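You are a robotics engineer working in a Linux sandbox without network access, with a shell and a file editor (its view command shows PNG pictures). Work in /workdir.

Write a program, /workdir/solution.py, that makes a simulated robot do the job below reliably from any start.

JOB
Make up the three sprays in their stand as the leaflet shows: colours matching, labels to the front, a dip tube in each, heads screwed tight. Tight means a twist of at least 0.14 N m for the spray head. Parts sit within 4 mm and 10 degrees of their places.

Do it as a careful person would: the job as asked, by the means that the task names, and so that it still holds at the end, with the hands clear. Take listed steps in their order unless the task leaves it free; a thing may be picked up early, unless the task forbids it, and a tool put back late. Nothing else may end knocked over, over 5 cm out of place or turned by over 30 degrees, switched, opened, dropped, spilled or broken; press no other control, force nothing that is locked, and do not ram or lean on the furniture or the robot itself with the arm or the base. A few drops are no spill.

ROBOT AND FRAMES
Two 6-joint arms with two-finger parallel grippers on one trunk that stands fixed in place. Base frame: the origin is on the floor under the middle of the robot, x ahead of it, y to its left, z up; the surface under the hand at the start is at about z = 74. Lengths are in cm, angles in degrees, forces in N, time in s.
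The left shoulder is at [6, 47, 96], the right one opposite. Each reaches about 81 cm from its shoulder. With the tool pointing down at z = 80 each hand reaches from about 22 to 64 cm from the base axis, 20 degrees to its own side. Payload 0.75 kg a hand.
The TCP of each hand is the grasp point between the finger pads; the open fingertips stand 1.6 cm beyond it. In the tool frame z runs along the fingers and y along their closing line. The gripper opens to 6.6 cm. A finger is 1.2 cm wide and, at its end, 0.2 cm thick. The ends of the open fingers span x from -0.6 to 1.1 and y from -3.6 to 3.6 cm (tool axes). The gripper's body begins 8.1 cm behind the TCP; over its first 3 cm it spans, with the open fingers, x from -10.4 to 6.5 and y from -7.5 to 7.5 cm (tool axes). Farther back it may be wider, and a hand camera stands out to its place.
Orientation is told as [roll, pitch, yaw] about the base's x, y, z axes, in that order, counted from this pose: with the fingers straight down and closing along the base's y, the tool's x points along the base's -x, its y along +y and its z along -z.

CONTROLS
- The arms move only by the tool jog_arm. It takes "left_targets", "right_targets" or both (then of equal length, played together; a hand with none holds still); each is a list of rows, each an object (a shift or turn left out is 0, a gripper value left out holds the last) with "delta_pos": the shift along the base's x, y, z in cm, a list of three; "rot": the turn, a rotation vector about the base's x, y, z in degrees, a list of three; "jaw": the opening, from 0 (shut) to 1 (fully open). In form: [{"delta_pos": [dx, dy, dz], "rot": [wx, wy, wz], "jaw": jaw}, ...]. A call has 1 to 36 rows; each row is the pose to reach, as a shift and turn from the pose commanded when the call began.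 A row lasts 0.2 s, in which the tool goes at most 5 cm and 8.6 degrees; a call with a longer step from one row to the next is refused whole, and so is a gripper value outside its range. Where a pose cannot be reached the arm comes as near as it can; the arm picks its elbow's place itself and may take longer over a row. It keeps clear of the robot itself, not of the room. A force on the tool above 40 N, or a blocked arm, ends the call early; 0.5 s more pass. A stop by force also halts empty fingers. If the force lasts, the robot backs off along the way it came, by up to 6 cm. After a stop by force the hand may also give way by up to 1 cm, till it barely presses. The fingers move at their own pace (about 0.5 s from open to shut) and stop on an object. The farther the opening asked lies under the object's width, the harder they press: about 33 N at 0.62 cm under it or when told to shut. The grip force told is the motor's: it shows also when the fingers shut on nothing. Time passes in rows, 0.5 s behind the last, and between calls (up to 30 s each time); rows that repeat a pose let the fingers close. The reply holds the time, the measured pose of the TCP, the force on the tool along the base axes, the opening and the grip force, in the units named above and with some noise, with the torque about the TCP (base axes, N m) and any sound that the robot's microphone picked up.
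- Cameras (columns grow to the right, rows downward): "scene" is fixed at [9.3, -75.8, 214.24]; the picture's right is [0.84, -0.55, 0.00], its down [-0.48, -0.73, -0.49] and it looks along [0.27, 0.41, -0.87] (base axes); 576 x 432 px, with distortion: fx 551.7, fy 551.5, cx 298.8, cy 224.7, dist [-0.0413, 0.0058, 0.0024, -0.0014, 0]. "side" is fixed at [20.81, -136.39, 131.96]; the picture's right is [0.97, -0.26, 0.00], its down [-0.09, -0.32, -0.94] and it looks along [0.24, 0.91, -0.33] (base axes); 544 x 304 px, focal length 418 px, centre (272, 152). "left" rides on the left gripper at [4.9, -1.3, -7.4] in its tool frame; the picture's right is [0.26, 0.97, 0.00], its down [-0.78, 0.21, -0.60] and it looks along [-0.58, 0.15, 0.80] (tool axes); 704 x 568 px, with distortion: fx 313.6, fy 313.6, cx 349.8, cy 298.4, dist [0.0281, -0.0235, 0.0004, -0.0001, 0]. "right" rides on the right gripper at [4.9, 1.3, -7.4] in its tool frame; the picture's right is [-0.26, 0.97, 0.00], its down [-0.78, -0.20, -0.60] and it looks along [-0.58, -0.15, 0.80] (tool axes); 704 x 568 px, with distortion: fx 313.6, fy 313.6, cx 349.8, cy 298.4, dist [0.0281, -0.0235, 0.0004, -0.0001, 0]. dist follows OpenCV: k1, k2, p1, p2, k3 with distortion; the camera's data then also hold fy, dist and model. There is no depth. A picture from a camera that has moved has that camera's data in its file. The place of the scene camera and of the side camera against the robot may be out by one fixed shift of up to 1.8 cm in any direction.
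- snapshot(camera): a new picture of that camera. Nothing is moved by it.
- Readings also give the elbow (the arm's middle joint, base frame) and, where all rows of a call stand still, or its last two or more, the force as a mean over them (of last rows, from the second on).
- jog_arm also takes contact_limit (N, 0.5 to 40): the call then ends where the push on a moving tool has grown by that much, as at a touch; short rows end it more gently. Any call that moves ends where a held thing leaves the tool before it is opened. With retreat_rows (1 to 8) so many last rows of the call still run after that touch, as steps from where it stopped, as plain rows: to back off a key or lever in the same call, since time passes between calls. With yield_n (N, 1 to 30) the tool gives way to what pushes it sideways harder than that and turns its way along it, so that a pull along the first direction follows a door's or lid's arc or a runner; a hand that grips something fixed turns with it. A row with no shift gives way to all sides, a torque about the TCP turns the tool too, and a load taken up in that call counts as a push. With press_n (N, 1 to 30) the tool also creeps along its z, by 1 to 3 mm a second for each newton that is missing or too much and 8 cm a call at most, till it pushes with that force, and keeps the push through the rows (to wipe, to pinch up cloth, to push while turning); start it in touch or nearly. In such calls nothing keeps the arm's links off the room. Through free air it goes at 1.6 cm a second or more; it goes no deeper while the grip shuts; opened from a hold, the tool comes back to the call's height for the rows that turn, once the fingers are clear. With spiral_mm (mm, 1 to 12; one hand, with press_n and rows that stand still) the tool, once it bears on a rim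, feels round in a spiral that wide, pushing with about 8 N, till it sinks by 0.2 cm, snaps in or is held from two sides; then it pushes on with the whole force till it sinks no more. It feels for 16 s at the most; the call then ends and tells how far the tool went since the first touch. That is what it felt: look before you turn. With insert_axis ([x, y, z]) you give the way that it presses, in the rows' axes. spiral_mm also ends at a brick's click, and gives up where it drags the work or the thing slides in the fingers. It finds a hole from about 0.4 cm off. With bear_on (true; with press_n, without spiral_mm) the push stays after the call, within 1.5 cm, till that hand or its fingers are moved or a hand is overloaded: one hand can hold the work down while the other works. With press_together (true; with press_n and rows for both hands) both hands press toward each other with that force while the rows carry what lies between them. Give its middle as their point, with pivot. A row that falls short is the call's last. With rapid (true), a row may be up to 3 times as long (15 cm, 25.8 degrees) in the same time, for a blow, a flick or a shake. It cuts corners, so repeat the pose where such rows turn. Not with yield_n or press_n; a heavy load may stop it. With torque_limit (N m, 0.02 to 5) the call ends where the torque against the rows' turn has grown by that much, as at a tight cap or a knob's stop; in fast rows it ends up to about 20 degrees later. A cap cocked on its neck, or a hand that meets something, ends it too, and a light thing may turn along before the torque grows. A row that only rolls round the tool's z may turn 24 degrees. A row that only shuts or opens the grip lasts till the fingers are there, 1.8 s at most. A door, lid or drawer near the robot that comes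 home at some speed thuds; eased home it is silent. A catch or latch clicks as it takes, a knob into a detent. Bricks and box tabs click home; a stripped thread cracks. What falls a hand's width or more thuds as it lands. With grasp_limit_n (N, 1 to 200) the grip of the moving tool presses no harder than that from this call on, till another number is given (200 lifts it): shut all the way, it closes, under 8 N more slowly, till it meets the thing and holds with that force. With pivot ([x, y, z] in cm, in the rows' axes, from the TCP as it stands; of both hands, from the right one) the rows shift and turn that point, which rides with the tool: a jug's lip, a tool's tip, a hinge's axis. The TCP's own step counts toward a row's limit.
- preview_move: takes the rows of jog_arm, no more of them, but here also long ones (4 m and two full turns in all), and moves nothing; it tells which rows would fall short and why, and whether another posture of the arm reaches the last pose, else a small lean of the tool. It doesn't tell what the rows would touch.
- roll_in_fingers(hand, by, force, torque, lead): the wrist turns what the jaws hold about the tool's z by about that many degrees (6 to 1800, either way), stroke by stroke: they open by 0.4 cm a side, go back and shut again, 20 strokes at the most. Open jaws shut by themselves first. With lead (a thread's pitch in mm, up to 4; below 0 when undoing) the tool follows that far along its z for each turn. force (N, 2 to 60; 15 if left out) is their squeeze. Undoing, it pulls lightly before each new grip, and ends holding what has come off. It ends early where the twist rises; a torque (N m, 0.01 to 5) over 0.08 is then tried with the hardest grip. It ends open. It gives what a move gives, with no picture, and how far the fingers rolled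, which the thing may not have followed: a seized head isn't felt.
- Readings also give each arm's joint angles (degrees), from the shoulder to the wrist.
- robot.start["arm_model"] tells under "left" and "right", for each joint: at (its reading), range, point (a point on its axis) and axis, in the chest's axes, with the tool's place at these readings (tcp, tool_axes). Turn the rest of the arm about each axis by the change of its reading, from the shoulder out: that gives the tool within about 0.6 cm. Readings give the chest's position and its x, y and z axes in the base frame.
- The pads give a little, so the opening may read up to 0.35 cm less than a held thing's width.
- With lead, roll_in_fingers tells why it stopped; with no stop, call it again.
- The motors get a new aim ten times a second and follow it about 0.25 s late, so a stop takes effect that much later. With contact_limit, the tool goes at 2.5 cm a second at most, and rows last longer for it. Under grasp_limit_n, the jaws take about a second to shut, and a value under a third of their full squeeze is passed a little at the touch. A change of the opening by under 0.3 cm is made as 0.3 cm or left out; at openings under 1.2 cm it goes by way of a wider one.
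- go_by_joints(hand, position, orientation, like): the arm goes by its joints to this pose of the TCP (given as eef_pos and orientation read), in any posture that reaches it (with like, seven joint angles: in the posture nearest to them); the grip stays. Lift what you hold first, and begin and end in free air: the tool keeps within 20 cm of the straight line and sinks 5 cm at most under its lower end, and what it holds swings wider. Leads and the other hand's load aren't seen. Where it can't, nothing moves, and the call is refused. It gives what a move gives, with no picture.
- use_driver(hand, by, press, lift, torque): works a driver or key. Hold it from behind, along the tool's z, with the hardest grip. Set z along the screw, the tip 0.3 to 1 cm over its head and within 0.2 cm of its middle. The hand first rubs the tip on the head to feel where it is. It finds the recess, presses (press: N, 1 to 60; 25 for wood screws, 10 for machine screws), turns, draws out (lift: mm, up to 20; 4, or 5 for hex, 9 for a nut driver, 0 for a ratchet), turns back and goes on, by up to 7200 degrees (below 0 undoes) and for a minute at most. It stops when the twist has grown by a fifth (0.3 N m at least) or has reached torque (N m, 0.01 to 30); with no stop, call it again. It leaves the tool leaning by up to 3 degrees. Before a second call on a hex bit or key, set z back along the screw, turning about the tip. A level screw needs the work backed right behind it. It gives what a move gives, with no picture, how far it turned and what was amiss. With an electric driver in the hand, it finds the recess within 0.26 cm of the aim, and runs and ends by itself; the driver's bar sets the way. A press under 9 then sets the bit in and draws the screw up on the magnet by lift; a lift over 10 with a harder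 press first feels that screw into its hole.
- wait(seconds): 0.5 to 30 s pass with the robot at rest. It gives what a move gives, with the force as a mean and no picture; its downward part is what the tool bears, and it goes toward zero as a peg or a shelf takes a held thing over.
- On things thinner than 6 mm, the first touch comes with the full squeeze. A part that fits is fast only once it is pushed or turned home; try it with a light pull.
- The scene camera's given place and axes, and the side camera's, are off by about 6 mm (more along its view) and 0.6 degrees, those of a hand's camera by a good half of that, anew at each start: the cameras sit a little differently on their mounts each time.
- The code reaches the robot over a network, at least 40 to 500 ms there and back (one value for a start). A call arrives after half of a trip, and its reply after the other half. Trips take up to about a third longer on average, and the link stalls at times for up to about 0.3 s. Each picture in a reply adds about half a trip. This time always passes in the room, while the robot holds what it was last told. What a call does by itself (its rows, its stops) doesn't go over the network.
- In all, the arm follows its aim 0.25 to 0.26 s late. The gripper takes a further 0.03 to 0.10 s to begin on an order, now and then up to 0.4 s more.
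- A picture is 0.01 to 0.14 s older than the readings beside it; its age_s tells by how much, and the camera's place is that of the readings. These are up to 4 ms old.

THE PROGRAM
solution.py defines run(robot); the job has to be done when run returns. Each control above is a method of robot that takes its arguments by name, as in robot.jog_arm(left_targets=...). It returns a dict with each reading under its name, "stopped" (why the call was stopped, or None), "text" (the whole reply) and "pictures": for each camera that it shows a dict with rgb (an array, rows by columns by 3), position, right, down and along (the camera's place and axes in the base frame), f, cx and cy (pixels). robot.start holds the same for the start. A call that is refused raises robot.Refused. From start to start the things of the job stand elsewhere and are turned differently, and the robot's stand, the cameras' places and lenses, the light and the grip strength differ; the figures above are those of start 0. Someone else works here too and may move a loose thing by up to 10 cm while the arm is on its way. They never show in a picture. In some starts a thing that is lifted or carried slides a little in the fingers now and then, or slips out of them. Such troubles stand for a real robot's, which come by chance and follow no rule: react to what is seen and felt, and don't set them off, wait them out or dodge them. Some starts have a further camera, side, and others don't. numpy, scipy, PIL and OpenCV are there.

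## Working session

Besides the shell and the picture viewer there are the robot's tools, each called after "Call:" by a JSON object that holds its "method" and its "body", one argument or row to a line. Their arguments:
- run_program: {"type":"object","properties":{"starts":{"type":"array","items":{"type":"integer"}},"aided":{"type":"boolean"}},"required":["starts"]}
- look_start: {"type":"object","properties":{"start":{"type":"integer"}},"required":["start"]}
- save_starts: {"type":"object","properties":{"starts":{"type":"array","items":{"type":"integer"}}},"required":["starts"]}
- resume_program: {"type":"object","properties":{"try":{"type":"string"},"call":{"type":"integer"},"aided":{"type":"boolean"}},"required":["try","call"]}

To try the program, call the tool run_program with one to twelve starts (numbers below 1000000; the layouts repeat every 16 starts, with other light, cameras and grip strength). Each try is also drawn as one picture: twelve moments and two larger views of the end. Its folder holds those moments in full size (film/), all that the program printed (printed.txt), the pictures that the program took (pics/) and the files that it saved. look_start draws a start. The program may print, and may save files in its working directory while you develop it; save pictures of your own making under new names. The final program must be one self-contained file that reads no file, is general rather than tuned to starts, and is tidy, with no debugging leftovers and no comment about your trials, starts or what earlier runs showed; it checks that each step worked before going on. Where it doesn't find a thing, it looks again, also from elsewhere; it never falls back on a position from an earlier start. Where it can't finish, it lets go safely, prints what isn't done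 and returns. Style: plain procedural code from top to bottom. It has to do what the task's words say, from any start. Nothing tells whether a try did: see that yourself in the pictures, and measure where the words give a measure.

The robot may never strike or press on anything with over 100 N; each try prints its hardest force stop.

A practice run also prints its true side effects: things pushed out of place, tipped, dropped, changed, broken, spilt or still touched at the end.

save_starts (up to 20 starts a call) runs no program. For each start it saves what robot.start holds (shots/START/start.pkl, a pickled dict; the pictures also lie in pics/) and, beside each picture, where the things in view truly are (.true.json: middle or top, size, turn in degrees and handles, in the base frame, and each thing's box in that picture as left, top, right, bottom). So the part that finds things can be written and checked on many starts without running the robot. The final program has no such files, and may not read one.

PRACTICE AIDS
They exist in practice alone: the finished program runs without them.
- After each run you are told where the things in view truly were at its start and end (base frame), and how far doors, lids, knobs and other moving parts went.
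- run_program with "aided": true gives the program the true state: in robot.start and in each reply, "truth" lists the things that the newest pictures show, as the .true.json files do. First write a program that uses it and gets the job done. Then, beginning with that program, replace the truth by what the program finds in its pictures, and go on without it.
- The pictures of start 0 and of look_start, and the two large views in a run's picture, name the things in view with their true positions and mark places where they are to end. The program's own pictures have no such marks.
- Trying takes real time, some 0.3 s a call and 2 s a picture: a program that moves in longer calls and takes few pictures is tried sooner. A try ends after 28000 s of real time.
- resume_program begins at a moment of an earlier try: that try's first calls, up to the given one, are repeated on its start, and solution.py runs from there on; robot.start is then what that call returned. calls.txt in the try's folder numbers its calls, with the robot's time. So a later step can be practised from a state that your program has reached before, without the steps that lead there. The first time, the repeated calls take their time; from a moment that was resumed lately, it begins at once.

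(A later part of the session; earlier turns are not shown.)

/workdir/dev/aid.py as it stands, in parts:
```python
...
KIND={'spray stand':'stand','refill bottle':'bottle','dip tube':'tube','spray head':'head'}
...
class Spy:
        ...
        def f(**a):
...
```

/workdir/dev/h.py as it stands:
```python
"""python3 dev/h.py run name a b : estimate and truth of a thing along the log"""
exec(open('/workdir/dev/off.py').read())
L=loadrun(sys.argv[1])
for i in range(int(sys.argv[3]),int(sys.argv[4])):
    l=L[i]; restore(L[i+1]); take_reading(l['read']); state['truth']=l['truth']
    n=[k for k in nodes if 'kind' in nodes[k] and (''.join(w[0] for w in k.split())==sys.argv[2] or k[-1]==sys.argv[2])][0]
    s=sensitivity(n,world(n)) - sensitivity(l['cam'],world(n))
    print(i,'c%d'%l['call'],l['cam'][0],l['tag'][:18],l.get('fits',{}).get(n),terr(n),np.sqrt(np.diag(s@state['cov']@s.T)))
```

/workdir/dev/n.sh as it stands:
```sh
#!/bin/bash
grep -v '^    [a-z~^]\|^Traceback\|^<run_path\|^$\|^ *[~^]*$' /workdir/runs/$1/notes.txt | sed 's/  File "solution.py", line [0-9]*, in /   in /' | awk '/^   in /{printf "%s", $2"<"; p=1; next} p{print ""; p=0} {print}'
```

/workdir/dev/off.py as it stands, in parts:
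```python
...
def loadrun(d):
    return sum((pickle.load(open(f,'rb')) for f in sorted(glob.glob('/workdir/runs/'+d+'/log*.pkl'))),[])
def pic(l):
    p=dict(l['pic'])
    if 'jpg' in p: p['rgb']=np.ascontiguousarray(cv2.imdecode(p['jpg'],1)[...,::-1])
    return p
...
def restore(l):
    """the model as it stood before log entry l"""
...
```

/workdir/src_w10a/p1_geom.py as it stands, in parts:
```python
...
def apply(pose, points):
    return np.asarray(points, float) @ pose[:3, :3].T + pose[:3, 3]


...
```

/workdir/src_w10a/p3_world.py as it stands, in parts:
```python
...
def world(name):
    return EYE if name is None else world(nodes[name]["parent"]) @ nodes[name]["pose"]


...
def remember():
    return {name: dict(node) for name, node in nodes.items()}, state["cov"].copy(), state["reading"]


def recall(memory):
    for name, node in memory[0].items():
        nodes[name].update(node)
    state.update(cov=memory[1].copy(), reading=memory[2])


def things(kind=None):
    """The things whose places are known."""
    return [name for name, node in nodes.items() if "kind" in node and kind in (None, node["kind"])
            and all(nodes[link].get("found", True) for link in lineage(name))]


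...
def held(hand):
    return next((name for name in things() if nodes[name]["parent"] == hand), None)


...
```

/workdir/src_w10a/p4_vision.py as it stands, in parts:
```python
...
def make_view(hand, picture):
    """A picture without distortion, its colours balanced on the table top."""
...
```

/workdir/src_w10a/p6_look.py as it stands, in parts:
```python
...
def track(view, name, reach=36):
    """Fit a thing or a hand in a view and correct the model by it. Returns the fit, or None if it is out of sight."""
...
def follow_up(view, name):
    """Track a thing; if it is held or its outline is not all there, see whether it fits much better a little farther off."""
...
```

View /workdir/runs/023_start116/film.png

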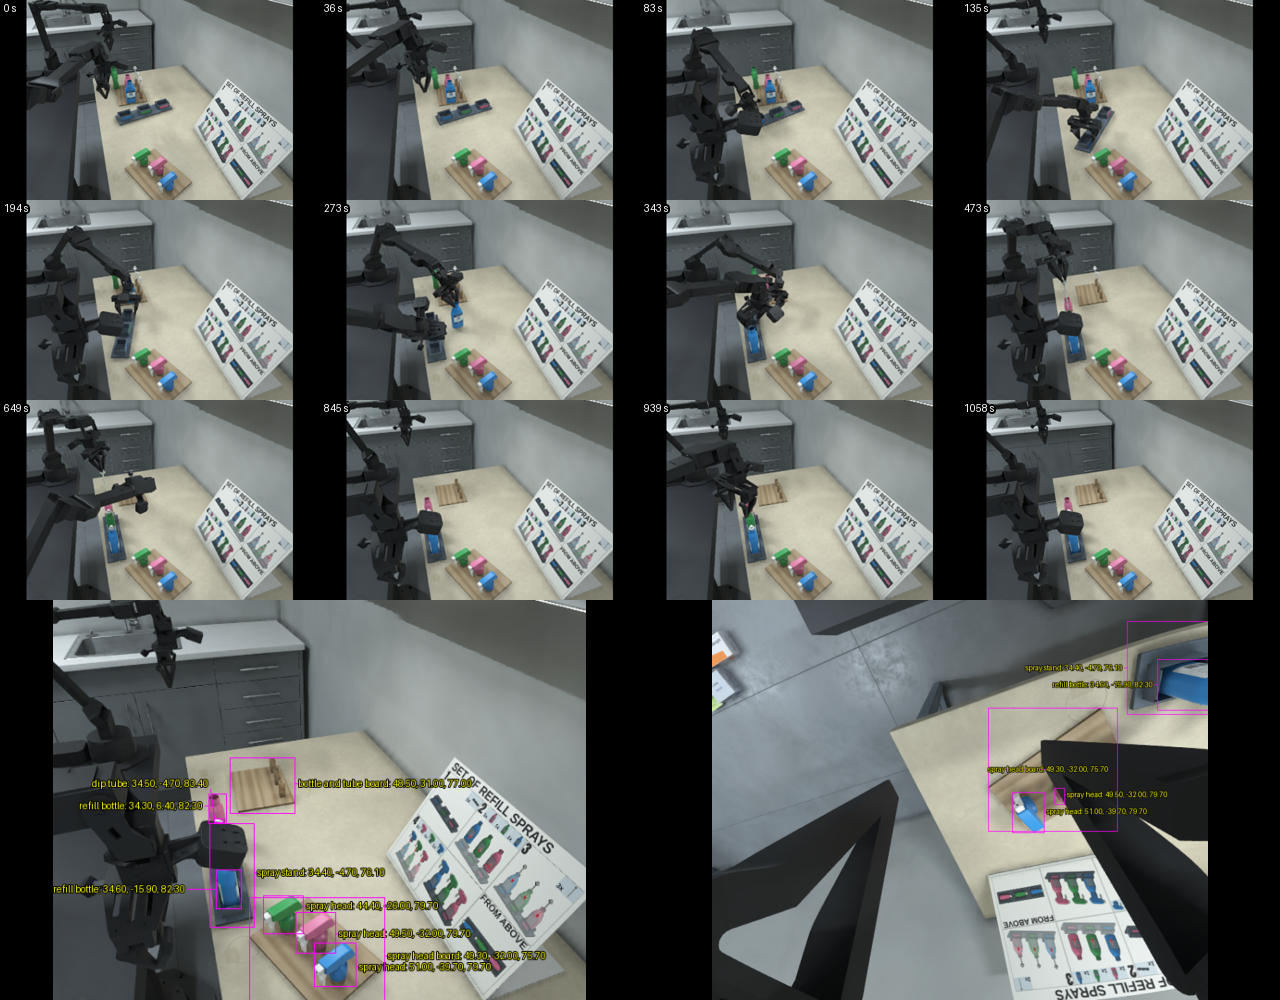

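```bash
cd /workdir && python3 dev/v.py 023_start116 109 110 127 132 133 134 && cat dev/v.py && dev/n.sh 023_start116 | cut -c1-220 | awk '/c506 t729/{p=1} p' | head -24; python3 dev/h.py 023_start116 2 105 145 | cut -c1-200
```

```text
109 is_in_line<lower<place {'stand': (266, np.float64(0.63), 0.5), 'blue bottle': (25, np.float64(0.96), 0.1), 'green bottle': (22, np.float64(0.95), 0.2), 'pink bottle': (33, np.float64(1.0), 0.1), 'dip tube 1': (38, np.float64(1.0), 0.4), 'dip tube 2': (36, np.float64(0.93), 0.2)}
110 is_in_line<lower<place {'stand': (276, np.float64(0.94), 0.8), 'green bottle': (60, np.float64(0.98), 0.9), 'pink bottle': (37, np.float64(0.9), 0.5), 'dip tube 1': (30, np.float64(1.0), 0.3), 'dip tube 2': (30, np.float64(0.98), 0.5)}
127 survey {'stand': (241, np.float64(0.63), 0.3), 'blue bottle': (37, np.float64(0.85), 0.1), 'green bottle': (16, np.float64(0.9), 0.0), 'pink bottle': (28, np.float64(0.98), 0.1), 'dip tube 1': (26, np.float64(1.0), 0.1), 'dip tube 2': (73, np.float64(0.96), 0.4), 'dip tube 3': (32, np.float64(0.95), 0.1)}
132 lower<place {'stand': (117, np.float64(0.82), 0.1), 'pink bottle': (28, np.float64(0.96), 0.2), 'dip tube 2': (152, np.float64(0.84), 5.4)}
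133 aim<lower<place {'stand': (79, np.float64(0.95), 0.4), 'blue bottle': (58, np.float64(0.74), 0.3), 'green bottle': (62, np.float64(0.75), 0.4), 'pink bottle': (76, np.float64(1.0), 0.6), 'blue head': (31, np.float64(0.97), 0.9), 'green head': (26, np.float64(0.96), 0.5), 'pink head': (25, np.float64(0.96), 0.3), 'dip tube 1': (22, np.float64(0.93), 0.1), 'dip tube 2': (57, np.float64(0.19), 0.2), 'dip tube 3': (24, np.float64(0.96), 0.1)}
134 aim<lower<place {'stand': (71, np.float64(0.69), 0.2), 'pink bottle': (31, np.float64(0.97), 0.5), 'dip tube 2': (146, np.float64(0.87), 0.4)}
"""python3 dev/v.py run idx[:name] ...  -> m.png with fits"""
exec(open('/workdir/dev/off.py').read())
def redo(L,i):
    l=L[i]; restore(l); v=make_view(l['cam'],pic(l)); return v,{n:follow_up(v,n) for k in KINDS for n in things(k)}
if sys.argv[0].endswith('v.py'):
    ims=[]; L=None
    for a in sys.argv[1:]:
        if 'start' in a: L=loadrun(a); continue
        i,*n=a.split(':'); v,F=redo(L,int(i))
        print(i,L[int(i)]['tag'],{k:(f['count'],round(f['share'],2),round(f['surprise'],1)) for k,f in F.items() if f})
        if n:
            n=[k for k in F if ''.join(w[0] for w in k.split())==n[0] or k[-1]==n[0]][0]; ims.append(cropfit(v,F[n],2,640,560,list(F.values())))
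        else: ims.append(drawfits(v,F.values())[4:564,32:672][::-1,::-1])
    while len(ims)%2 and len(ims)>1: ims.append(ims[0]*0)
    cv2.imwrite('/workdir/m.png',(np.vstack([np.hstack(ims[k:k+2]) for k in range(0,len(ims),2)]))[...,::-1])
c506 t729 TROUBLE the way is out of the left arm's reach
place<lower<aim<settle<slide<follow<
c521 t750 carry dip tube 2 left tube to pink bottle [0. 0.] cost 16.3 tilt -45
   #140 c525 l lower<place: s(65 0.60 0.4) bb(32 0.90 0.5) gb(40 0.95 0.4) bh(37 0.97 0.2) gh(82 0.99 0.3) ph(56 0.96 0.2) dt1(30 1.00 0.2) dt2(144 0.09 0.3) dt3(19 1.00 0.2)
   #141 c528 r aim<lower<place: s(26 0.85 0.6) gb(23 0.93 0.5) pb(55 1.00 0.1) dt1(62 0.88 0.3) dt2(135 0.03 0.4)
   #142 c530 l aim<lower<place: s(65 0.57 0.2) bb(26 0.92 0.5) gb(39 0.96 0.7) bh(36 0.96 0.8) gh(82 0.98 1.1) ph(56 0.95 1.0) dt1(30 0.98 0.5) dt2(145 0.09 0.3) dt3(14 1.00 0.4)
c530 t770 TROUBLE the dip tube 2 is not where it was
work<next_step<carry<place<lower<aim<
c542 t784 carry dip tube 2 left tube to pink bottle [0. 0.] cost 16.3 tilt -45
   #147 c546 l lower<place: s(67 0.52 0.4) bb(30 0.93 0.6) gb(42 0.94 0.5) bh(37 0.97 0.5) gh(82 0.97 0.7) ph(56 0.95 0.5) dt1(29 1.00 0.4) dt2(152 0.08 0.4) dt3(20 0.97 0.1)
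c546 t789 TROUBLE the stand is not where it was
work<next_step<carry<place<lower<
c551 t796 SOUND heard: thud, thud
c577 t831 TROUBLE the dip tube 2 is not to be seen
work<next_step<
c604 t868 TROUBLE the dip tube 2 is not to be seen
work<next_step<
c631 t905 TROUBLE the dip tube 2 is not to be seen
work<next_step<
c658 t941 TROUBLE the dip tube 2 is not to be seen
work<next_step<
c685 t977 TROUBLE the dip tube 2 is not to be seen
work<next_step<
c712 t1015 TROUBLE the dip tube 2 is not to be seen
105 c417 l pick (75, 0.96, 1.2) true [54.0, 31.1, 89.1] y90.0 t1 z[81.9, 96.3] | est-true [ 0.99  0.11 -0.16] y19.0 t1.2 [0.27 0.27 4.52 0.06 0.07 0.14]
106 c421 l lower<place (77, 0.95, 1.2) true [34.3, 6.1, 97.9] y103.0 t0 z[90.7, 105.1] | est-true [ 1.08 -0.03  0.17] y16.7 t0.2 [2.15 3.46 4.74 0.94 0.59 0.29]
107 c423 l aim<lower<place (73, 0.98, 0.6) true [34.3, 6.1, 97.9] y103.0 t0 z[90.7, 105.1] | est-true [ 1.06 -0.01  0.03] y16.4 t0.4 [0.41 0.41 4.45 0.08 0.08 0.22]
108 c426 l aim<lower<place (73, 0.99, 0.5) true [34.5, 6.5, 97.4] y104.0 t1 z[90.2, 104.6] | est-true [ 1.04 -0.07 -0.02] y16.4 t0.5 [0.72 0.93 4.26 0.28 0.22 0.23]
109 c430 l is_in_line<lower<p (36, 0.93, 0.2) true [34.4, 6.4, 92.8] y103.0 t1 z[85.5, 100.0] | est-true [ 1.09  0.   -0.09] y17.1 t0.4 [0.93 1.06 4.17 0.31 0.27 0.25]
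110 c434 l is_in_line<lower<p (30, 0.98, 0.5) true [34.4, 6.4, 83.3] y103.0 t0 z[76.1, 90.5] | est-true [ 1.78 -0.33  0.12] y16.7 t6.4 [2.55 4.08 5.7  1.08 0.68 0.44]
111 c438 r aim<lower<place (156, 0.94, 1.2) true [34.2, 6.4, 98.0] y103.0 t0 z[90.8, 105.2] | est-true [ 1.16  0.04 -0.01] y16.7 t0.5 [0.49 1.43 5.6  0.35 0.11 0.36]
112 c440 l aim<lower<place (76, 0.94, 1.0) true [34.2, 6.4, 98.0] y103.0 t0 z[90.8, 105.2] | est-true [ 1.16  0.02 -0.09] y16.5 t0.3 [0.38 0.42 5.19 0.08 0.07 0.15]
113 c443 r aim<lower<place (153, 0.99, 0.5) true [34.5, 6.5, 97.5] y104.0 t1 z[90.2, 104.7] | est-true [ 1.09  0.03 -0.1 ] y16.4 t0.5 [0.26 0.46 5.11 0.1  0.05 0.12]
114 c445 l aim<lower<place (74, 0.94, 0.7) true [34.5, 6.5, 97.5] y104.0 t1 z[90.2, 104.7] | est-true [ 1.11 -0.01 -0.08] y16.2 t0.5 [0.7  0.92 4.84 0.28 0.21 0.19]
115 c449 r is_in_line<lower<p (93, 0.98, 0.4) true [34.4, 6.4, 92.6] y103.0 t0 z[85.4, 99.8] | est-true [ 1.08 -0.   -0.04] y17.3 t0.1 [0.39 0.83 4.68 0.26 0.1  0.09]
116 c451 l is_in_line<lower<p (41, 0.92, 0.3) true [34.4, 6.4, 92.6] y103.0 t0 z[85.4, 99.8] | est-true [ 1.1  -0.02 -0.04] y17.3 t0.3 [0.75 1.   4.52 0.29 0.22 0.19]
117 c455 r is_in_line<lower<p None true [34.4, 6.4, 83.3] y103.0 t0 z[76.1, 90.5] | est-true [ 1.16 -0.05 -0.14] y16.9 t0.4 [0.78 1.02 4.53 0.31 0.24 0.19]
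118 c457 l is_in_line<lower<p (30, 0.87, 0.5) true [34.4, 6.4, 83.2] y103.0 t0 z[76.0, 90.4] | est-true [ 1.72 -0.32  0.16] y17.3 t6.2 [2.8  4.56 6.   1.18 0.74 0.43]
119 c461 r aim<lower<place (100, 0.95, 1.1) true [34.3, 6.2, 98.2] y102.0 t0 z[91.0, 105.4] | est-true [ 1.11  0.08 -0.03] y17.9 t0.4 [0.67 0.7  5.98 0.14 0.14 0.09]
120 c463 l aim<lower<place (74, 0.95, 0.8) true [34.3, 6.2, 98.2] y102.0 t0 z[91.0, 105.4] | est-true [ 1.12  0.03 -0.02] y17.9 t0.5 [0.4  0.39 5.37 0.06 0.06 0.12]
121 c466 r aim<lower<place (101, 0.93, 0.7) true [34.4, 6.4, 97.4] y103.0 t1 z[90.1, 104.6] | est-true [1.1  0.09 0.01] y17.5 t0.5 [0.39 0.38 5.35 0.08 0.08 0.07]
122 c468 l aim<lower<place (74, 0.95, 0.4) true [34.4, 6.4, 97.4] y103.0 t1 z[90.1, 104.6] | est-true [1.09 0.07 0.01] y17.3 t0.5 [0.71 0.92 5.03 0.28 0.21 0.18]
123 c472 r is_in_line<lower<p (57, 1.0, 0.6) true [34.4, 6.3, 92.5] y103.0 t0 z[85.3, 99.7] | est-true [ 1.12 -0.   -0.05] y17.3 t0.2 [0.54 0.62 5.04 0.16 0.15 0.08]
124 c474 l is_in_line<lower<p (38, 0.88, 0.2) true [34.4, 6.3, 92.5] y103.0 t0 z[85.3, 99.7] | est-true [ 1.11  0.01 -0.05] y17.1 t0.2 [0.79 0.98 4.82 0.28 0.22 0.18]
125 c478 r is_in_line<lower<p None true [34.3, 6.3, 83.3] y103.0 t0 z[76.1, 90.5] | est-true [ 1.18  0.03 -0.11] y16.9 t0.3 [0.83 1.01 4.83 0.3  0.25 0.18]
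126 c480 l is_in_line<lower<p (30, 0.87, 0.4) true [34.3, 6.3, 83.3] y103.0 t0 z[76.1, 90.5] | est-true [ 1.74 -0.3   0.11] y16.9 t6.1 [1.53 2.49 5.78 0.6  0.39 0.34]
127 c484 l survey None true [34.1, 6.0, 98.2] y102.0 t1 z[91.0, 105.4] | est-true [ 1.73 -0.34  0.08] y17.5 t5.8 [1.53 2.49 5.78 0.6  0.39 0.34]
128 c487 r survey None true [34.1, 6.0, 98.2] y102.0 t1 z[91.0, 105.4] | est-true [ 1.73 -0.34  0.08] y17.5 t5.8 [1.58 2.52 5.8  0.64 0.51 0.49]
129 c490 r survey None true [34.1, 6.0, 98.2] y102.0 t1 z[91.0, 105.4] | est-true [ 1.73 -0.34  0.08] y17.5 t5.8 [1.58 2.52 5.8  0.64 0.47 0.46]
130 c493 r survey None true [34.1, 6.0, 98.2] y102.0 t1 z[91.0, 105.4] | est-true [ 1.73 -0.34  0.08] y17.5 t5.8 [1.58 2.52 5.8  0.63 0.45 0.42]
131 c496 r survey None true [34.1, 6.0, 98.2] y102.0 t1 z[91.0, 105.4] | est-true [ 1.73 -0.34  0.07] y17.5 t5.8 [1.59 2.52 5.8  0.63 0.45 0.4 ]
132 c501 l lower<place (148, 0.85, 2.8) true [34.6, 7.3, 98.2] y43.0 t6 z[90.9, 105.5] | est-true [ 0.61 -6.04  3.08] y-4.0 t51.3 [2.89 3.46 6.01 0.87 0.72 0.28]
133 c504 r aim<lower<place (57, 0.19, 0.2) true [34.6, 7.3, 98.2] y43.0 t6 z[90.9, 105.5] | est-true [ 0.69 -5.98  3.08] y-3.9 t51.2 [2.9  3.47 6.01 0.88 0.73 0.3 ]
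134 c506 l aim<lower<place (148, 0.86, 0.3) true [34.6, 7.3, 98.2] y43.0 t6 z[90.8, 105.5] | est-true [ 0.67 -5.92  3.12] y-3.9 t50.9 [0.82 0.85 5.79 0.13 0.13 0.09]
135 c509 l survey None true [34.6, 7.3, 98.2] y43.0 t6 z[90.8, 105.5] | est-true [ 0.67 -5.92  3.12] y-3.9 t50.9 [0.82 0.85 5.79 0.13 0.13 0.09]
136 c512 r survey None true [34.6, 7.3, 98.2] y43.0 t6 z[90.8, 105.5] | est-true [ 0.67 -5.92  3.12] y-3.9 t50.9 [0.89 0.92 5.8  0.32 0.33 0.27]
137 c515 r survey None true [34.6, 7.3, 98.2] y43.0 t6 z[90.8, 105.5] | est-true [ 0.67 -5.92  3.12] y-3.9 t50.9 [0.89 0.92 5.8  0.24 0.28 0.24]
138 c518 r survey None true [34.6, 7.3, 98.2] y43.0 t6 z[90.8, 105.5] | est-true [ 0.67 -5.92  3.12] y-3.9 t50.9 [0.89 0.92 5.8  0.22 0.23 0.21]
139 c521 r survey None true [34.6, 7.4, 98.2] y43.0 t6 z[90.8, 105.5] | est-true [ 0.67 -6.04  3.12] y-3.9 t51.0 [0.92 0.95 5.8  0.23 0.23 0.2 ]
140 c525 l lower<place (144, 0.09, 0.3) true [30.2, 1.8, 100.9] y170.0 t56 z[95.6, 106.3] | est-true [ 5.35  4.64 -2.62] y24.7 t0.5 [2.85 3.41 5.97 0.87 0.72 0.27]
141 c528 r aim<lower<place (135, 0.03, 0.4) true [30.2, 1.8, 100.9] y170.0 t56 z[95.5, 106.3] | est-true [ 5.32  4.66 -2.67] y24.7 t0.5 [2.86 3.42 5.97 0.87 0.73 0.29]
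142 c530 l aim<lower<place (145, 0.09, 0.3) true [30.2, 1.8, 100.9] y170.0 t56 z[95.5, 106.3] | est-true [ 5.34  4.65 -2.66] y24.7 t0.5 [2.85 3.41 5.97 0.87 0.72 0.27]
143 c533 l survey None true [30.2, 1.8, 100.9] y170.0 t56 z[95.5, 106.3] | est-true [ 5.34  4.65 -2.66] y24.7 t0.5 [2.85 3.41 5.97 0.87 0.72 0.27]
144 c536 r survey None true [30.2, 1.8, 100.9] y170.0 t56 z[95.5, 106.3] | est-true [ 5.34  4.65 -2.66] y24.7 t0.5 [2.87 3.42 5.98 0.95 0.74 0.46]
```

View /workdir/m.png

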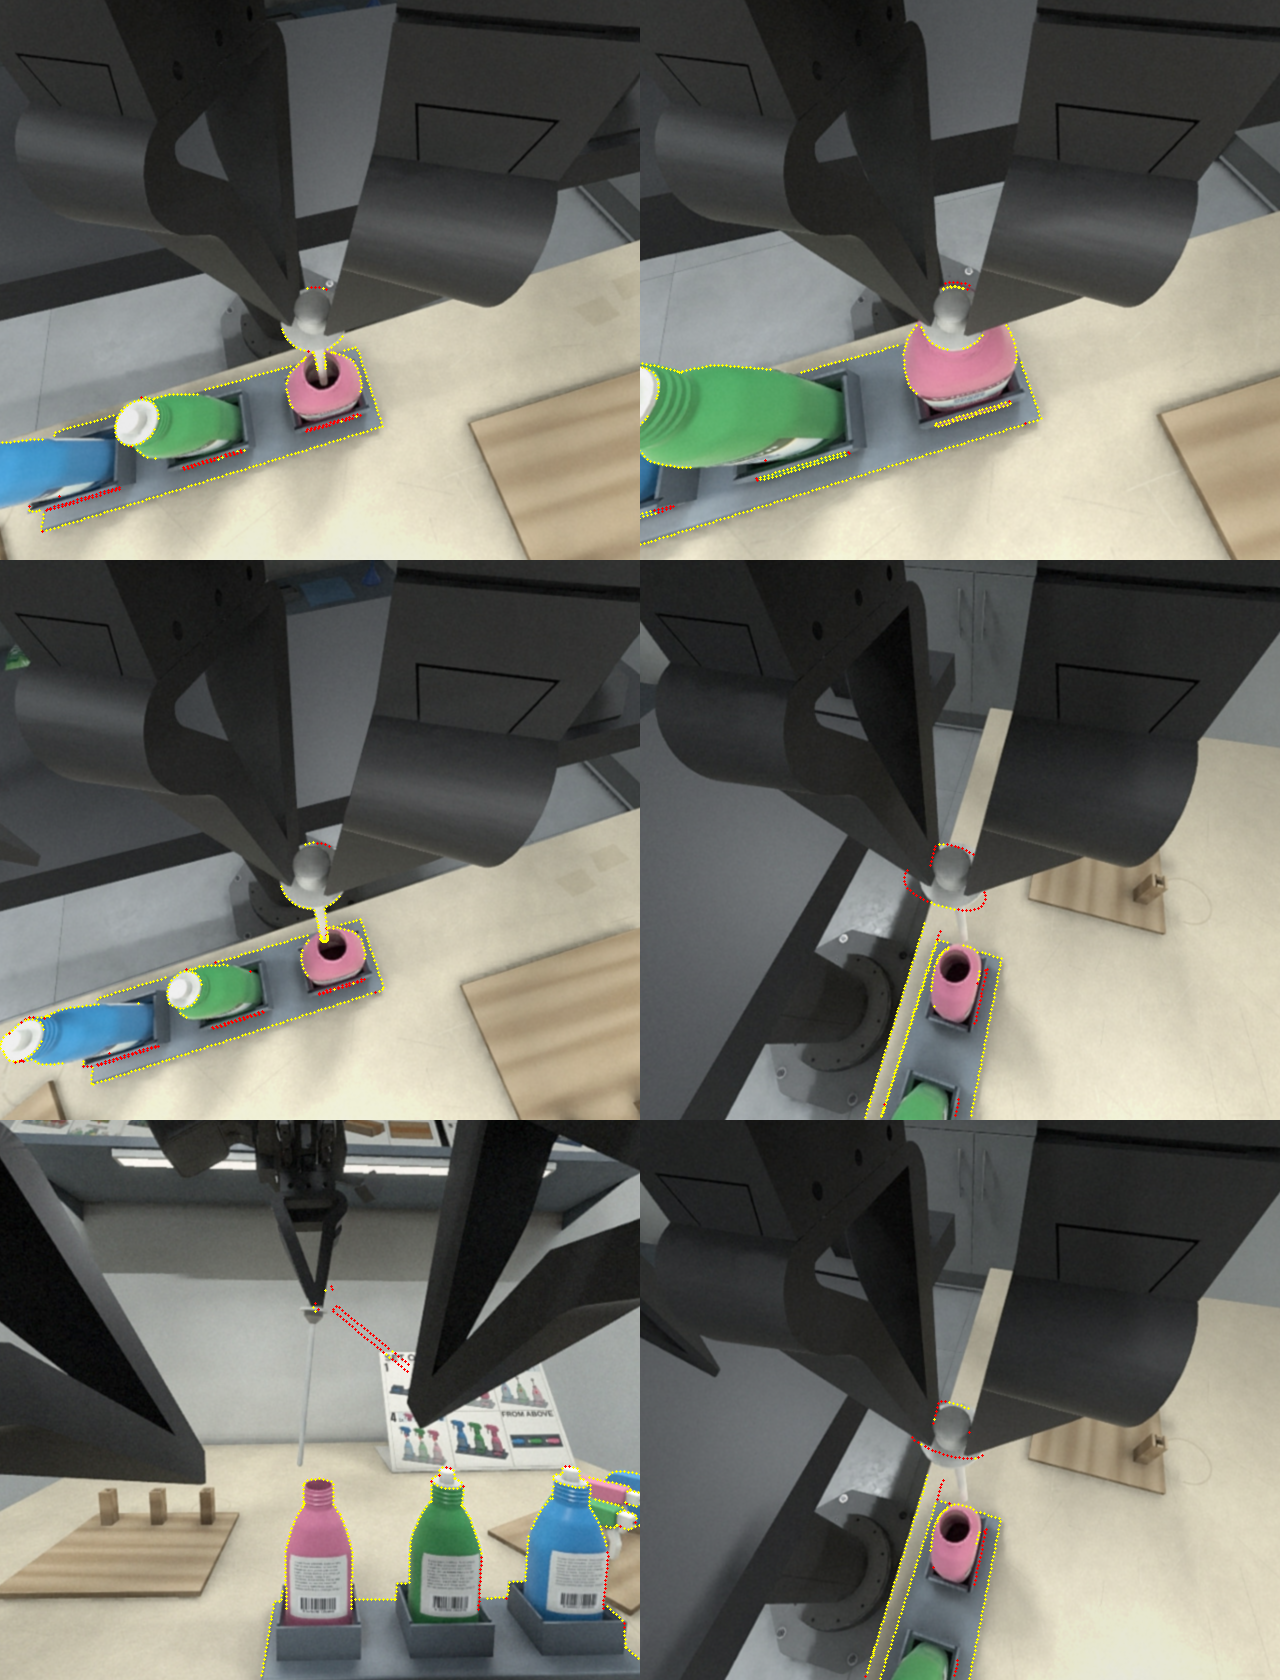

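```bash
cd /workdir && cat src/p4_vision.py; grep -n "def tube_shape" -A12 src/p2_shapes.py; grep -n '"tube"' -A8 src/p2_shapes.py
```

```text
# ---------------------------------------------------------------- fitting shapes to pictures

TABLE_COLOUR = np.array([207.0, 200.0, 175.0])
EDGE_DOUBT = 1.8


def make_view(hand, picture):
    """A picture without distortion, its colours balanced on the table top."""
    lens = np.array([[picture["f"], 0, picture["cx"]], [0, picture.get("fy", picture["f"]), picture["cy"]], [0, 0, 1]])
    rgb = picture["rgb"]
    maps = cv2.initUndistortRectifyMap(lens, np.array(picture.get("dist", [0.0] * 5)), None, lens, rgb.shape[1::-1], cv2.CV_32FC1)
    rgb = cv2.remap(rgb, *maps, cv2.INTER_CUBIC, borderMode=cv2.BORDER_REPLICATE)
    view = {"hand": hand, "camera": hand + " camera", "lens": lens, "reading": state["reading"], "image": rgb}
    pixels, seen = locate(view, box(np.arange(24, 60, 1.5), np.arange(-50, 42, 1.5), [TABLE]))
    colours = sample(cv2.blur(rgb, (3, 3)), pixels[seen]) + 1.0
    colours = colours[colours[:, 1] > 90]
    tints, node = np.log(colours / colours[:, 1:2] / TABLE_COLOUR * 200), nodes[view["camera"]]
    if "tints" not in node:
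        node["tints"] = tints[colours[:, 1] >= np.median(colours[:, 1])]
    beige = norm(tints - np.median(node["tints"], 0), axis=1) < 0.05
    node["tints"] = np.vstack([node["tints"], tints[beige & (colours.max(1) < 245)]])[-5000:]
    level = np.percentile(colours[beige, 1], 65) if beige.sum() > 15 else 200
    image = rgb * np.float32(200 / level / np.exp(np.median(node["tints"], 0)))
    view["image"] = cv2.GaussianBlur(np.where(rgb > 250, image.max(-1, keepdims=True), image), (0, 0), 0.7)
    return view


def project(view, points):
    return points[:, :2] / points[:, 2:] * np.diag(view["lens"])[:2] + view["lens"][:2, 2]


def in_picture(view, pixels, border=5):
    return ((pixels > border) & (pixels < np.array(view["image"].shape[1::-1]) - 1 - border)).all(1)


def locate(view, points):
    """The pixels of points of the base frame, and which of them lie in the picture."""
    points = apply(inv(world(view["camera"])), points)
    pixels = project(view, np.c_[points[:, :2], np.maximum(points[:, 2], 1)])
    return pixels, (points[:, 2] > 1) & in_picture(view, pixels)


def sample(image, pixels):
    return np.stack([ndimage.map_coordinates(image[..., k], [pixels[..., 1], pixels[..., 0]], order=1, mode="nearest")
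                     for k in range(3)], -1)


def likeness(paint, colours):
    """How much each colour looks like the paint, from 0 to 1."""
    red, green, blue = np.moveaxis(colours, -1, 0) / (colours.max(-1) + 12)
    cool = blue - red
    if paint == "green":
        return ramp(green - np.maximum(red, 1.03 * blue), 0.06, 0.2)
    if paint == "blue":
        return ramp(cool + 0.1 * ramp(colours[..., 2], 130, 170), 0.33, 0.5) * ramp(blue - green, 0.03, 0.12)
    if paint == "pink":
        return ramp(red - green, 0.12, 0.25) * ramp(blue - green, -0.02, 0.05)
    if paint == "grey":
        return ramp(cool, -0.07, 0.02) * ramp(cool, 0.5, 0.35) * ramp(abs(2 * green - red - blue), 0.3, 0.18) * ramp(colours[..., 0], 190, 160)
    if paint == "table":
        return ramp(cool, -0.06, -0.1) * ramp(cool, -0.27, -0.22) * ramp(abs(green - red + 0.03), 0.08, 0.05) * ramp(colours[..., 1], 70, 100)
    if paint == "table or wood":
        return ramp(cool, -0.06, -0.1) * ramp(green - blue, 0, 0.05) * ramp(red - green, -0.05, 0) * ramp(colours[..., 0], 60, 90)
    if paint == "white":
        return ramp(cool, -0.13, -0.08) * ramp(cool, 0.13, 0.07) * ramp(abs(green - red), 0.12, 0.07) * ramp(colours[..., 1], 70, 110)
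    return ramp(colours.max(-1), 105, 75) * ramp(np.ptp(colours, axis=-1), 30, 15)


def strength(paint, colours):
    """For rows of colours across an edge, a measure that falls where the paint ends."""
    if paint == "white":
        shades = colours.max(-1) + 12
        tints = 400 * np.ptp(colours, axis=-1) / ndimage.maximum_filter1d(shades, 9)
        whitest = np.where(tints < 40, shades, 12).max(1, keepdims=True)
        return -tints - 80 * ramp(shades, 122, 62) - 50 * ramp(shades / whitest, 0.88, 0.66)
    return colours @ {"green": (-0.5, 1, -0.5), "blue": (-1, 0, 1), "pink": (0.5, -1, 0.5), "grey": (-1, 0, 0), "black": (0, -1, 0)}[paint]


def silhouette(view, piece, pose):
    """The corners of a part's outline in the picture: their numbers and their pixels."""
    points = apply(pose, piece["points"])
    ahead = np.flatnonzero(points[:, 2] > 0.8)
    if len(ahead) < 3:
        return None
    pixels = project(view, points[ahead])
    order = cv2.convexHull(pixels.astype(np.float32), returnPoints=False)[:, 0]
    return (ahead[order], pixels[order]) if len(order) > 2 else None


def depth_inside(polygon, pixels):
    sides = np.roll(polygon, -1, 0) - polygon
    normals = np.c_[sides[:, 1], -sides[:, 0]] / (norm(sides, axis=1)[:, None] + 1e-9)
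    return -(pixels @ normals.T - (normals * polygon).sum(1)).max(1)


def entry_depth(piece, pose, rays):
    normals = piece["planes"][:, :3] @ pose[:3, :3].T
    slopes = rays @ normals.T
    return np.where(slopes < -1e-9, (normals @ pose[:3, 3] - piece["planes"][:, 3]) / np.minimum(slopes, -1e-9), -np.inf).max(1)


def screens(view, without=()):
    """Every part that may hide something in this view, with its pose in the camera and its silhouette."""
    to_camera = inv(world(view["camera"]))
    shapes = [(nodes[name]["parts"], name) for name in things() if name not in without]
    shapes += [(finger_shape(finger_gap(hand)), hand) for hand in HANDS if hand not in without]
    placed = [(piece, to_camera @ world(name)) for parts, name in shapes for piece in parts]
    placed += [(PALM, to_camera @ world(OTHER[view["hand"]])), (DECK, to_camera)]
    return [(piece, pose, shape[1]) for piece, pose in placed if (shape := silhouette(view, piece, pose))]


def outline(view, parts, pose, others, margin=3.0):
    """Points along the visible outline of a shape: part, point, pixel and outward normal of each."""
    shapes = [silhouette(view, piece, pose) for piece in parts]
    rows = [np.zeros((0, 8))]
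    for k, (piece, shape) in enumerate(zip(parts, shapes)):
        if shape and piece["paint"]:
            corners, pixels = piece["points"][shape[0]], shape[1]
            sides = np.roll(pixels, -1, 0) - pixels
            lengths = norm(sides, axis=1) + 1e-9
            ends = np.cumsum(lengths)
            along = np.arange(piece["spacing"] / 2, min(ends[-1], 20000), piece["spacing"])
            first = np.searchsorted(ends, along)
            second = (first + 1) % len(pixels)
            share = (1 - (ends[first] - along) / lengths[first])[:, None]
            depths = apply(pose, corners)[:, 2:]
            deep_share = share * depths[first] / (share * depths[first] + (1 - share) * depths[second])
            rows.append(np.c_[np.full(len(along), k), corners[first] + deep_share * (corners[second] - corners[first]),
                              pixels[first] + share * sides[first], (sides[:, ::-1] * (1, -1) / lengths[:, None])[first]])
    rows = np.vstack(rows)
    rows = rows[in_picture(view, rows[:, 4:6])]
    owner, points, pixels, normals = rows[:, 0].astype(int), rows[:, 1:4], rows[:, 4:6], rows[:, 6:]
    paints = np.array([str(piece["paint"]) for piece in parts])[owner]
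    in_camera = apply(pose, points)
    # A bottle's wall doesn't show its paint where the label is, nor where it is seen at a grazing angle.
    on_label = (abs(points - (0, 0, 6)) < (2.5, 9, 2.9)).all(1)
    grazed = (points[:, 2] < 8.2) & (abs(in_camera @ pose[:3, 2]) > 0.97 * norm(in_camera, axis=1))
    shown = ~(np.array([piece["labelled"] for piece in parts])[owner] & (on_label | grazed))
    covers = [(piece, pose, shape[1], k, 1.5, 0) for k, (piece, shape) in enumerate(zip(parts, shapes)) if shape]
    for piece, place, polygon, k, step, slack in covers + [(*other, -1, 0, margin) for other in others]:
        near = shown & (owner != k) & ((pixels > polygon.min(0) - 20) & (pixels < polygon.max(0) + 20)).all(1)
        if near.any():
            near[near] = depth_inside(polygon, (pixels + step * normals)[near]) > -slack
            behind = entry_depth(piece, place, in_camera[near] / in_camera[near, 2:]) > in_camera[near, 2] - 0.05
            shown[near] = behind & (paints[near] != piece["paint"])
    in_camera = in_camera[shown]
    pull = np.c_[normals[shown], -(normals[shown] * in_camera[:, :2]).sum(1) / in_camera[:, 2]]
    pull = (pull * view["lens"][0, 0] / in_camera[:, 2:]) @ pose[:3, :3]
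    return {"part": owner[shown], "paint": paints[shown], "pixel": pixels[shown], "normal": normals[shown],
            "slope": np.c_[np.cross(points[shown], pull) * np.pi / 180, pull]}


def find_edges(view, marks, reach):
    """For each outline point, how far along its normal the paint ends, and how clearly."""
    steps = np.arange(-reach - 4, reach + 5.0)
    colours = sample(view["image"], marks["pixel"][:, None] + steps[:, None] * marks["normal"][:, None])
    offsets, weights = np.zeros((2, len(colours)))
    inner = np.arange(4, len(steps) - 4)
    for paint in set(marks["paint"]):
        chosen = marks["paint"] == paint
        like, level = likeness(paint, colours[chosen]), strength(paint, colours[chosen])
        if paint == "white":
            like = np.interp(level, (-85, -58, -28), (0, 0.4, 1.8))
        change = sum(like[:, inner - k] - like[:, inner + k] for k in (2, 3, 4)) / 3
        before, fall, after = (level[:, inner + k - 1] - level[:, inner + k + 1] for k in (-1, 0, 1))
        score = ramp(change, 0.2, 0.6) * ramp(fall, 3, 20) * (fall >= np.maximum(before, after))
        best = np.arange(len(score)), (score * (1 - 0.4 * (steps[inner] / reach) ** 2) * (1 + 0.002 * fall)).argmax(1)
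        fine = 0.5 * (after - before)[best] / np.maximum((2 * fall - before - after)[best], 1e-6)
        offsets[chosen], weights[chosen] = steps[inner][best[1]] + np.clip(fine, -1, 1), score[best]
    return offsets, weights


def fit(view, parts, expected, prior, others, reach=36):
    """Fit a shape's outline to the picture; expected is its pose in the camera, prior the covariance of that.

    A seventh unknown takes up how far blur moves all edges outward, which would otherwise pass for nearness.
    Of the outline, "share" was found; "weakest" is that share for the direction of movement in which it is least."""
    pose = expected
    slopes = outline(view, parts, pose, others)["slope"]
    if len(slopes) < 12:
        return None
    reach = min(reach, 5 + 2.5 * np.sqrt(np.percentile(((slopes @ prior) * slopes).sum(1), 92)))
    stiffness = block_diag(inv(prior), EDGE_DOUBT ** -2)
    for reach in [r for r in (36, 26, 18, 13, 9, 6) if r <= reach + 2] + [4, 3, 3]:
        marks = outline(view, parts, pose, others, 3 + reach / 3)
        offsets, weights = find_edges(view, marks, reach)
        slopes, step, scale = np.c_[marks["slope"], np.ones(len(offsets))], np.zeros(7), max(0.8, reach / 3)
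        pull = stiffness[:, :6] @ difference(expected, pose)
        for width, power in ((2, 1), (1, 1), (1, 2), (1, 2), (1, 2)):
            trust = weights / (1 + ((offsets - slopes @ step) / (scale * width)) ** 2) ** power / (2 * scale) ** 2
            information = slopes.T @ (slopes * trust[:, None]) + stiffness
            step = np.linalg.solve(information, slopes.T @ (trust * offsets) - pull)
        pose = pose @ nudge(step[:6])
    hits = (weights > 0.2) & (abs(offsets - slopes @ step) < 1.5)
    misses = ~hits * np.array([0.5 if piece["faint"] else 1 for piece in parts])[marks["part"]]
    found, whole = (slopes.T @ (slopes * counted[:, None]) / 4 + stiffness for counted in (hits, hits + misses))
    step = difference(expected, pose)
    return {"step": step, "cov": inv(information)[:6, :6], "surprise": math.sqrt(step @ stiffness[:6, :6] @ step), "good": hits.sum(),
            "missed": misses.sum(), "share": hits.sum() / max((hits + misses).sum(), 1), "weakest": eigvalsh(found, whole)[0],
            "count": len(hits), "marks": marks, "hits": hits}  # DEV


65:def tube_shape():
66-    """From the top down: plug, flange, cone, the stem in two lengths, and the tip, which is the origin."""
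67-    return [part(lathe((13.41, 0.59), (14.4, 0.59), count=20), "white"), part(lathe((TUBE_FLANGE, 1.19), (13.41, 1.19)), "white"),
68-            part(lathe((12.1, 0.3), (12.8, 0.88), (TUBE_FLANGE, 0.88), count=12), None),
69-            part(lathe((5.4, 0.26), (12.1, 0.26), count=12), "white"), part(lathe((0, 0.26), (5.4, 0.26), count=12), "white"),
70-            part(lathe((0, 0.26), (0.05, 0.26), count=12), "white", spacing=0.6)]
71-
72-
73-def head_shape(colour):
74-    """The origin is under the middle of the collar; the nozzle points along -x."""
75-    profile = [(3.7, 3.47), (2.56, 6.13), (1.75, 6.63), (-3.95, 7.0), (-3.93, 4.93), (-1.19, 3.97)]
76-    return [part(lathe((0, 1.72), (2.8, 1.72), (3.3, 1.26)), colour), part(lathe((3.2, 1.16), (4.4, 1.16), count=24), colour),
77-            part(slab(profile, 1.15, 0.36), colour),
4:KINDS = ("stand", "bottle", "head", "tube")
5-COLOURS = ("blue", "green", "pink")
6-PITCH = 11.2
7-POCKET_FLOOR, POCKET_TOP = 1.2, 4.2
8-BOTTLE_HEIGHT, TUBE_FLANGE = 14.2, 13.25
9-TUBE_SEAT = shift(z=BOTTLE_HEIGHT - TUBE_FLANGE)
10-HEAD_LOOSE, HEAD_TIGHT, THREAD = 13.4, 12.6, 720.0
11-
12-
--
99:    if kind == "tube":
100-        return tube_shape()
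101-    return bottle_shape(colour) if kind == "bottle" else head_shape(colour)
102-
103-
104-def hand_balls(gap):
105-    """Balls (x, y, z, radius) that cover a gripper, in its tool frame."""
106-    fingers = [(x, side * (gap / 2 + y), z, radius) for side in (-1, 1) for x, y, z, radius in
107-               ((0.33, 0.1, 1.1, 0.5), (0.3, 0.3, 0.2, 0.7), (0.2, 0.6, -1.2, 1.1), (0, 1.1, -3, 1.8), (0, 1.9, -5.5, 2.6))]
```

```bash
cd /workdir && cat dev/off.py | head -60; ls runs | sed 's/_start.*//' | sort | uniq -c | tail -12; cat dev/h.py; df -h . | tail -1
```

```text
"""offline loading of the solution's parts"""
import sys,glob,pickle,os
sys.path.insert(0,'/workdir/dev')
from lm import mont
for f in sorted(glob.glob('/workdir/src/p*.py'))+['/workdir/dev/aid.py']: exec(compile(open(f).read(),f,'exec'),globals())
class Fake:
    n=0
    class Refused(Exception): pass
    def __init__(s,start): s.start=start
def loadrun(d):
    return sum((pickle.load(open(f,'rb')) for f in sorted(glob.glob('/workdir/runs/'+d+'/log*.pkl'))),[])
def pic(l):
    p=dict(l['pic'])
    if 'jpg' in p: p['rgb']=np.ascontiguousarray(cv2.imdecode(p['jpg'],1)[...,::-1])
    return p
def beginlog(L):
    st=dict(L[0]['read']); st['pictures']={}
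    base=L[0]['read']
    for h in HANDS:
        l=[l for l in L if l['cam']==h][0]; p=dict(l['pic'])
        Q=lambda r: np.array(r[h+'_joint angles'])[[0,1,3,4,5,6]]
        C=forward(h,Q(base))@inv(forward(h,Q(l['read'])))@camera_pose(p)
        p.update(position=C[:3,3],right=C[:3,0],down=C[:3,1],along=C[:3,2]); st['pictures'][h]=p
    begin(Fake(st))
_SH={}
def restore(l):
    """the model as it stood before log entry l"""
    M=l['model']; nodes.clear(); nodes.update({n:dict(d) for n,d in M['nodes'].items()}); state.update(setbacks=0); state.update(M.get('more',{}))
    state.update(robot=Fake(None),cov=M['cov'].copy(),slack=dict(M['slack']),chance=np.random.default_rng(0),truth=l.get('truth'))
    if 'read' in l: state['reading']=l['read']
    for n,d in nodes.items():
        if 'kind' in d:
            k=d['kind'],d['colour']
            for q,v in dict(laid=0,turned=0.,way=1,tight=False,undone=False).items(): d.setdefault(q,v)
            if k not in _SH: p=shape_of(*k); _SH[k]=p,shape_balls(p),shape_skin(p,d['paint'])
            d['parts'],d['balls'],d['skin']=_SH[k]
def drawfits(view,fs,sc=1,gain=1.2,polys=()):
    im=cv2.resize((255*np.clip(view['image']/255.,0,1)**(1/gain)).astype(np.uint8),None,fx=sc,fy=sc,interpolation=cv2.INTER_CUBIC)
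    for p in polys: cv2.polylines(im,[np.int32((p+.5)*sc)],True,(0,255,255))
    for f in fs:
        if f is None: continue
        for p,g in zip(f['marks']['pixel'],f['hits']):
            p=(p+.5)*sc-.5; cv2.circle(im,(int(round(p[0])),int(round(p[1]))),1,(255,255,0) if g else (255,0,0),-1)
    return im
def cropfit(view,f,sc=2,w=400,h=400,fs=None):
    S=f['marks']['pixel']; c=((S.max(0)+S.min(0))/2).astype(int); im=np.pad(drawfits(view,fs or [f],sc),((h,h),(w,w),(0,0)))
    return im[sc*c[1]+h//2:sc*c[1]+h*3//2,sc*c[0]+w//2:sc*c[0]+w*3//2][::-1,::-1]
def addall():
    add_thing('stand','stand')
    for k,c in enumerate(COLOURS): add_thing(c+' bottle','bottle',c); add_thing(c+' head','head',c); add_thing('dip tube %d'%(k+1),'tube')
      1 012
      1 013
      1 014
     12 015
      4 016
     12 017
      1 018
      1 019
      1 020
     12 021
     12 022
     12 023
"""python3 dev/h.py run name a b : estimate and truth of a thing along the log"""
exec(open('/workdir/dev/off.py').read())
L=loadrun(sys.argv[1])
for i in range(int(sys.argv[3]),int(sys.argv[4])):
    l=L[i]; restore(L[i+1]); take_reading(l['read']); state['truth']=l['truth']
    n=[k for k in nodes if 'kind' in nodes[k] and (''.join(w[0] for w in k.split())==sys.argv[2] or k[-1]==sys.argv[2])][0]
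    s=sensitivity(n,world(n)) - sensitivity(l['cam'],world(n))
    print(i,'c%d'%l['call'],l['cam'][0],l['tag'][:18],l.get('fits',{}).get(n),terr(n),np.sqrt(np.diag(s@state['cov']@s.T)))
/dev/vda        252G  7.9G   74G  10% /
```

```bash
cd /workdir && cat > dev/alt.py <<'E'
"""python3 dev/alt.py runs : when is a swing of a held thing adopted, and was it right?"""
exec(open('/workdir/dev/off.py').read())
def err(n):
    def e(n):
        T=[t for t in state['truth'] or [] if KIND.get(t['name'])==nodes[n]['kind']]
        if not T: return None
        mid={'stand':(0,0,2.1),'bottle':(0,0,7.1),'tube':(0,0,7.2),'head':(-.83,0,3.5)}[nodes[n]['kind']]; c=apply(world(n),mid)
        t=min(T,key=lambda t:norm(c-t['centre'])); return c-t['centre']
    a,b=e(n),e('stand')
    if b is not None: OFF[0]=b
    return np.nan if a is None else norm(a-OFF[0])
def desc(f): 
    if not f: return 'None'
    P_=f['marks']['part']; return '%d/%d w%.2f s%.1f '%(f['good'],f['missed'],f['weakest'],f['surprise'])+','.join('%d:%d/%d'%(k,f['hits'][P_==k].sum(),(P_==k).sum()) for k in sorted(set(P_)))
for r in sys.argv[1:]:
    L=loadrun(r); OFF=[np.zeros(3)]
    for i,l in enumerate(L):
        if 'fits' not in l: continue
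        restore(l); H=[held(h) for h in HANDS if held(h)]
        if not H: continue
        n=H[0]; v=make_view(l['cam'],pic(l))
        if held(l['cam'])!=n:
            for m in ['stand']+things('bottle'):
                if m!=n and m in things(): track(v,m)
        M=remember(); f=track(v,n); e1=err(n); recall(M); g=follow_up(v,n); e2=err(n)
        if f and (g['good']!=f['good'] or e2>0.8): print(r,i,l['cam'][0],'own' if held(l['cam'])==n else 'obs',l['tag'][:10],n[-6:],'| first',desc(f),'e%.2f'%e1,'| alt',desc(g) if g['good']!=f['good'] else '-','e%.2f'%e2,flush=True)
E
export OMP_NUM_THREADS=1 OPENBLAS_NUM_THREADS=1; (python3 dev/alt.py $(ls runs | grep '^02[13]') > /tmp/alt1.txt 2>&1 &); timeout 570 python3 dev/alt.py $(ls runs | grep '^022') > /tmp/alt2.txt 2>&1; wc -l /tmp/alt?.txt
```

```text
  143 /tmp/alt1.txt
   41 /tmp/alt2.txt
  184 total
```

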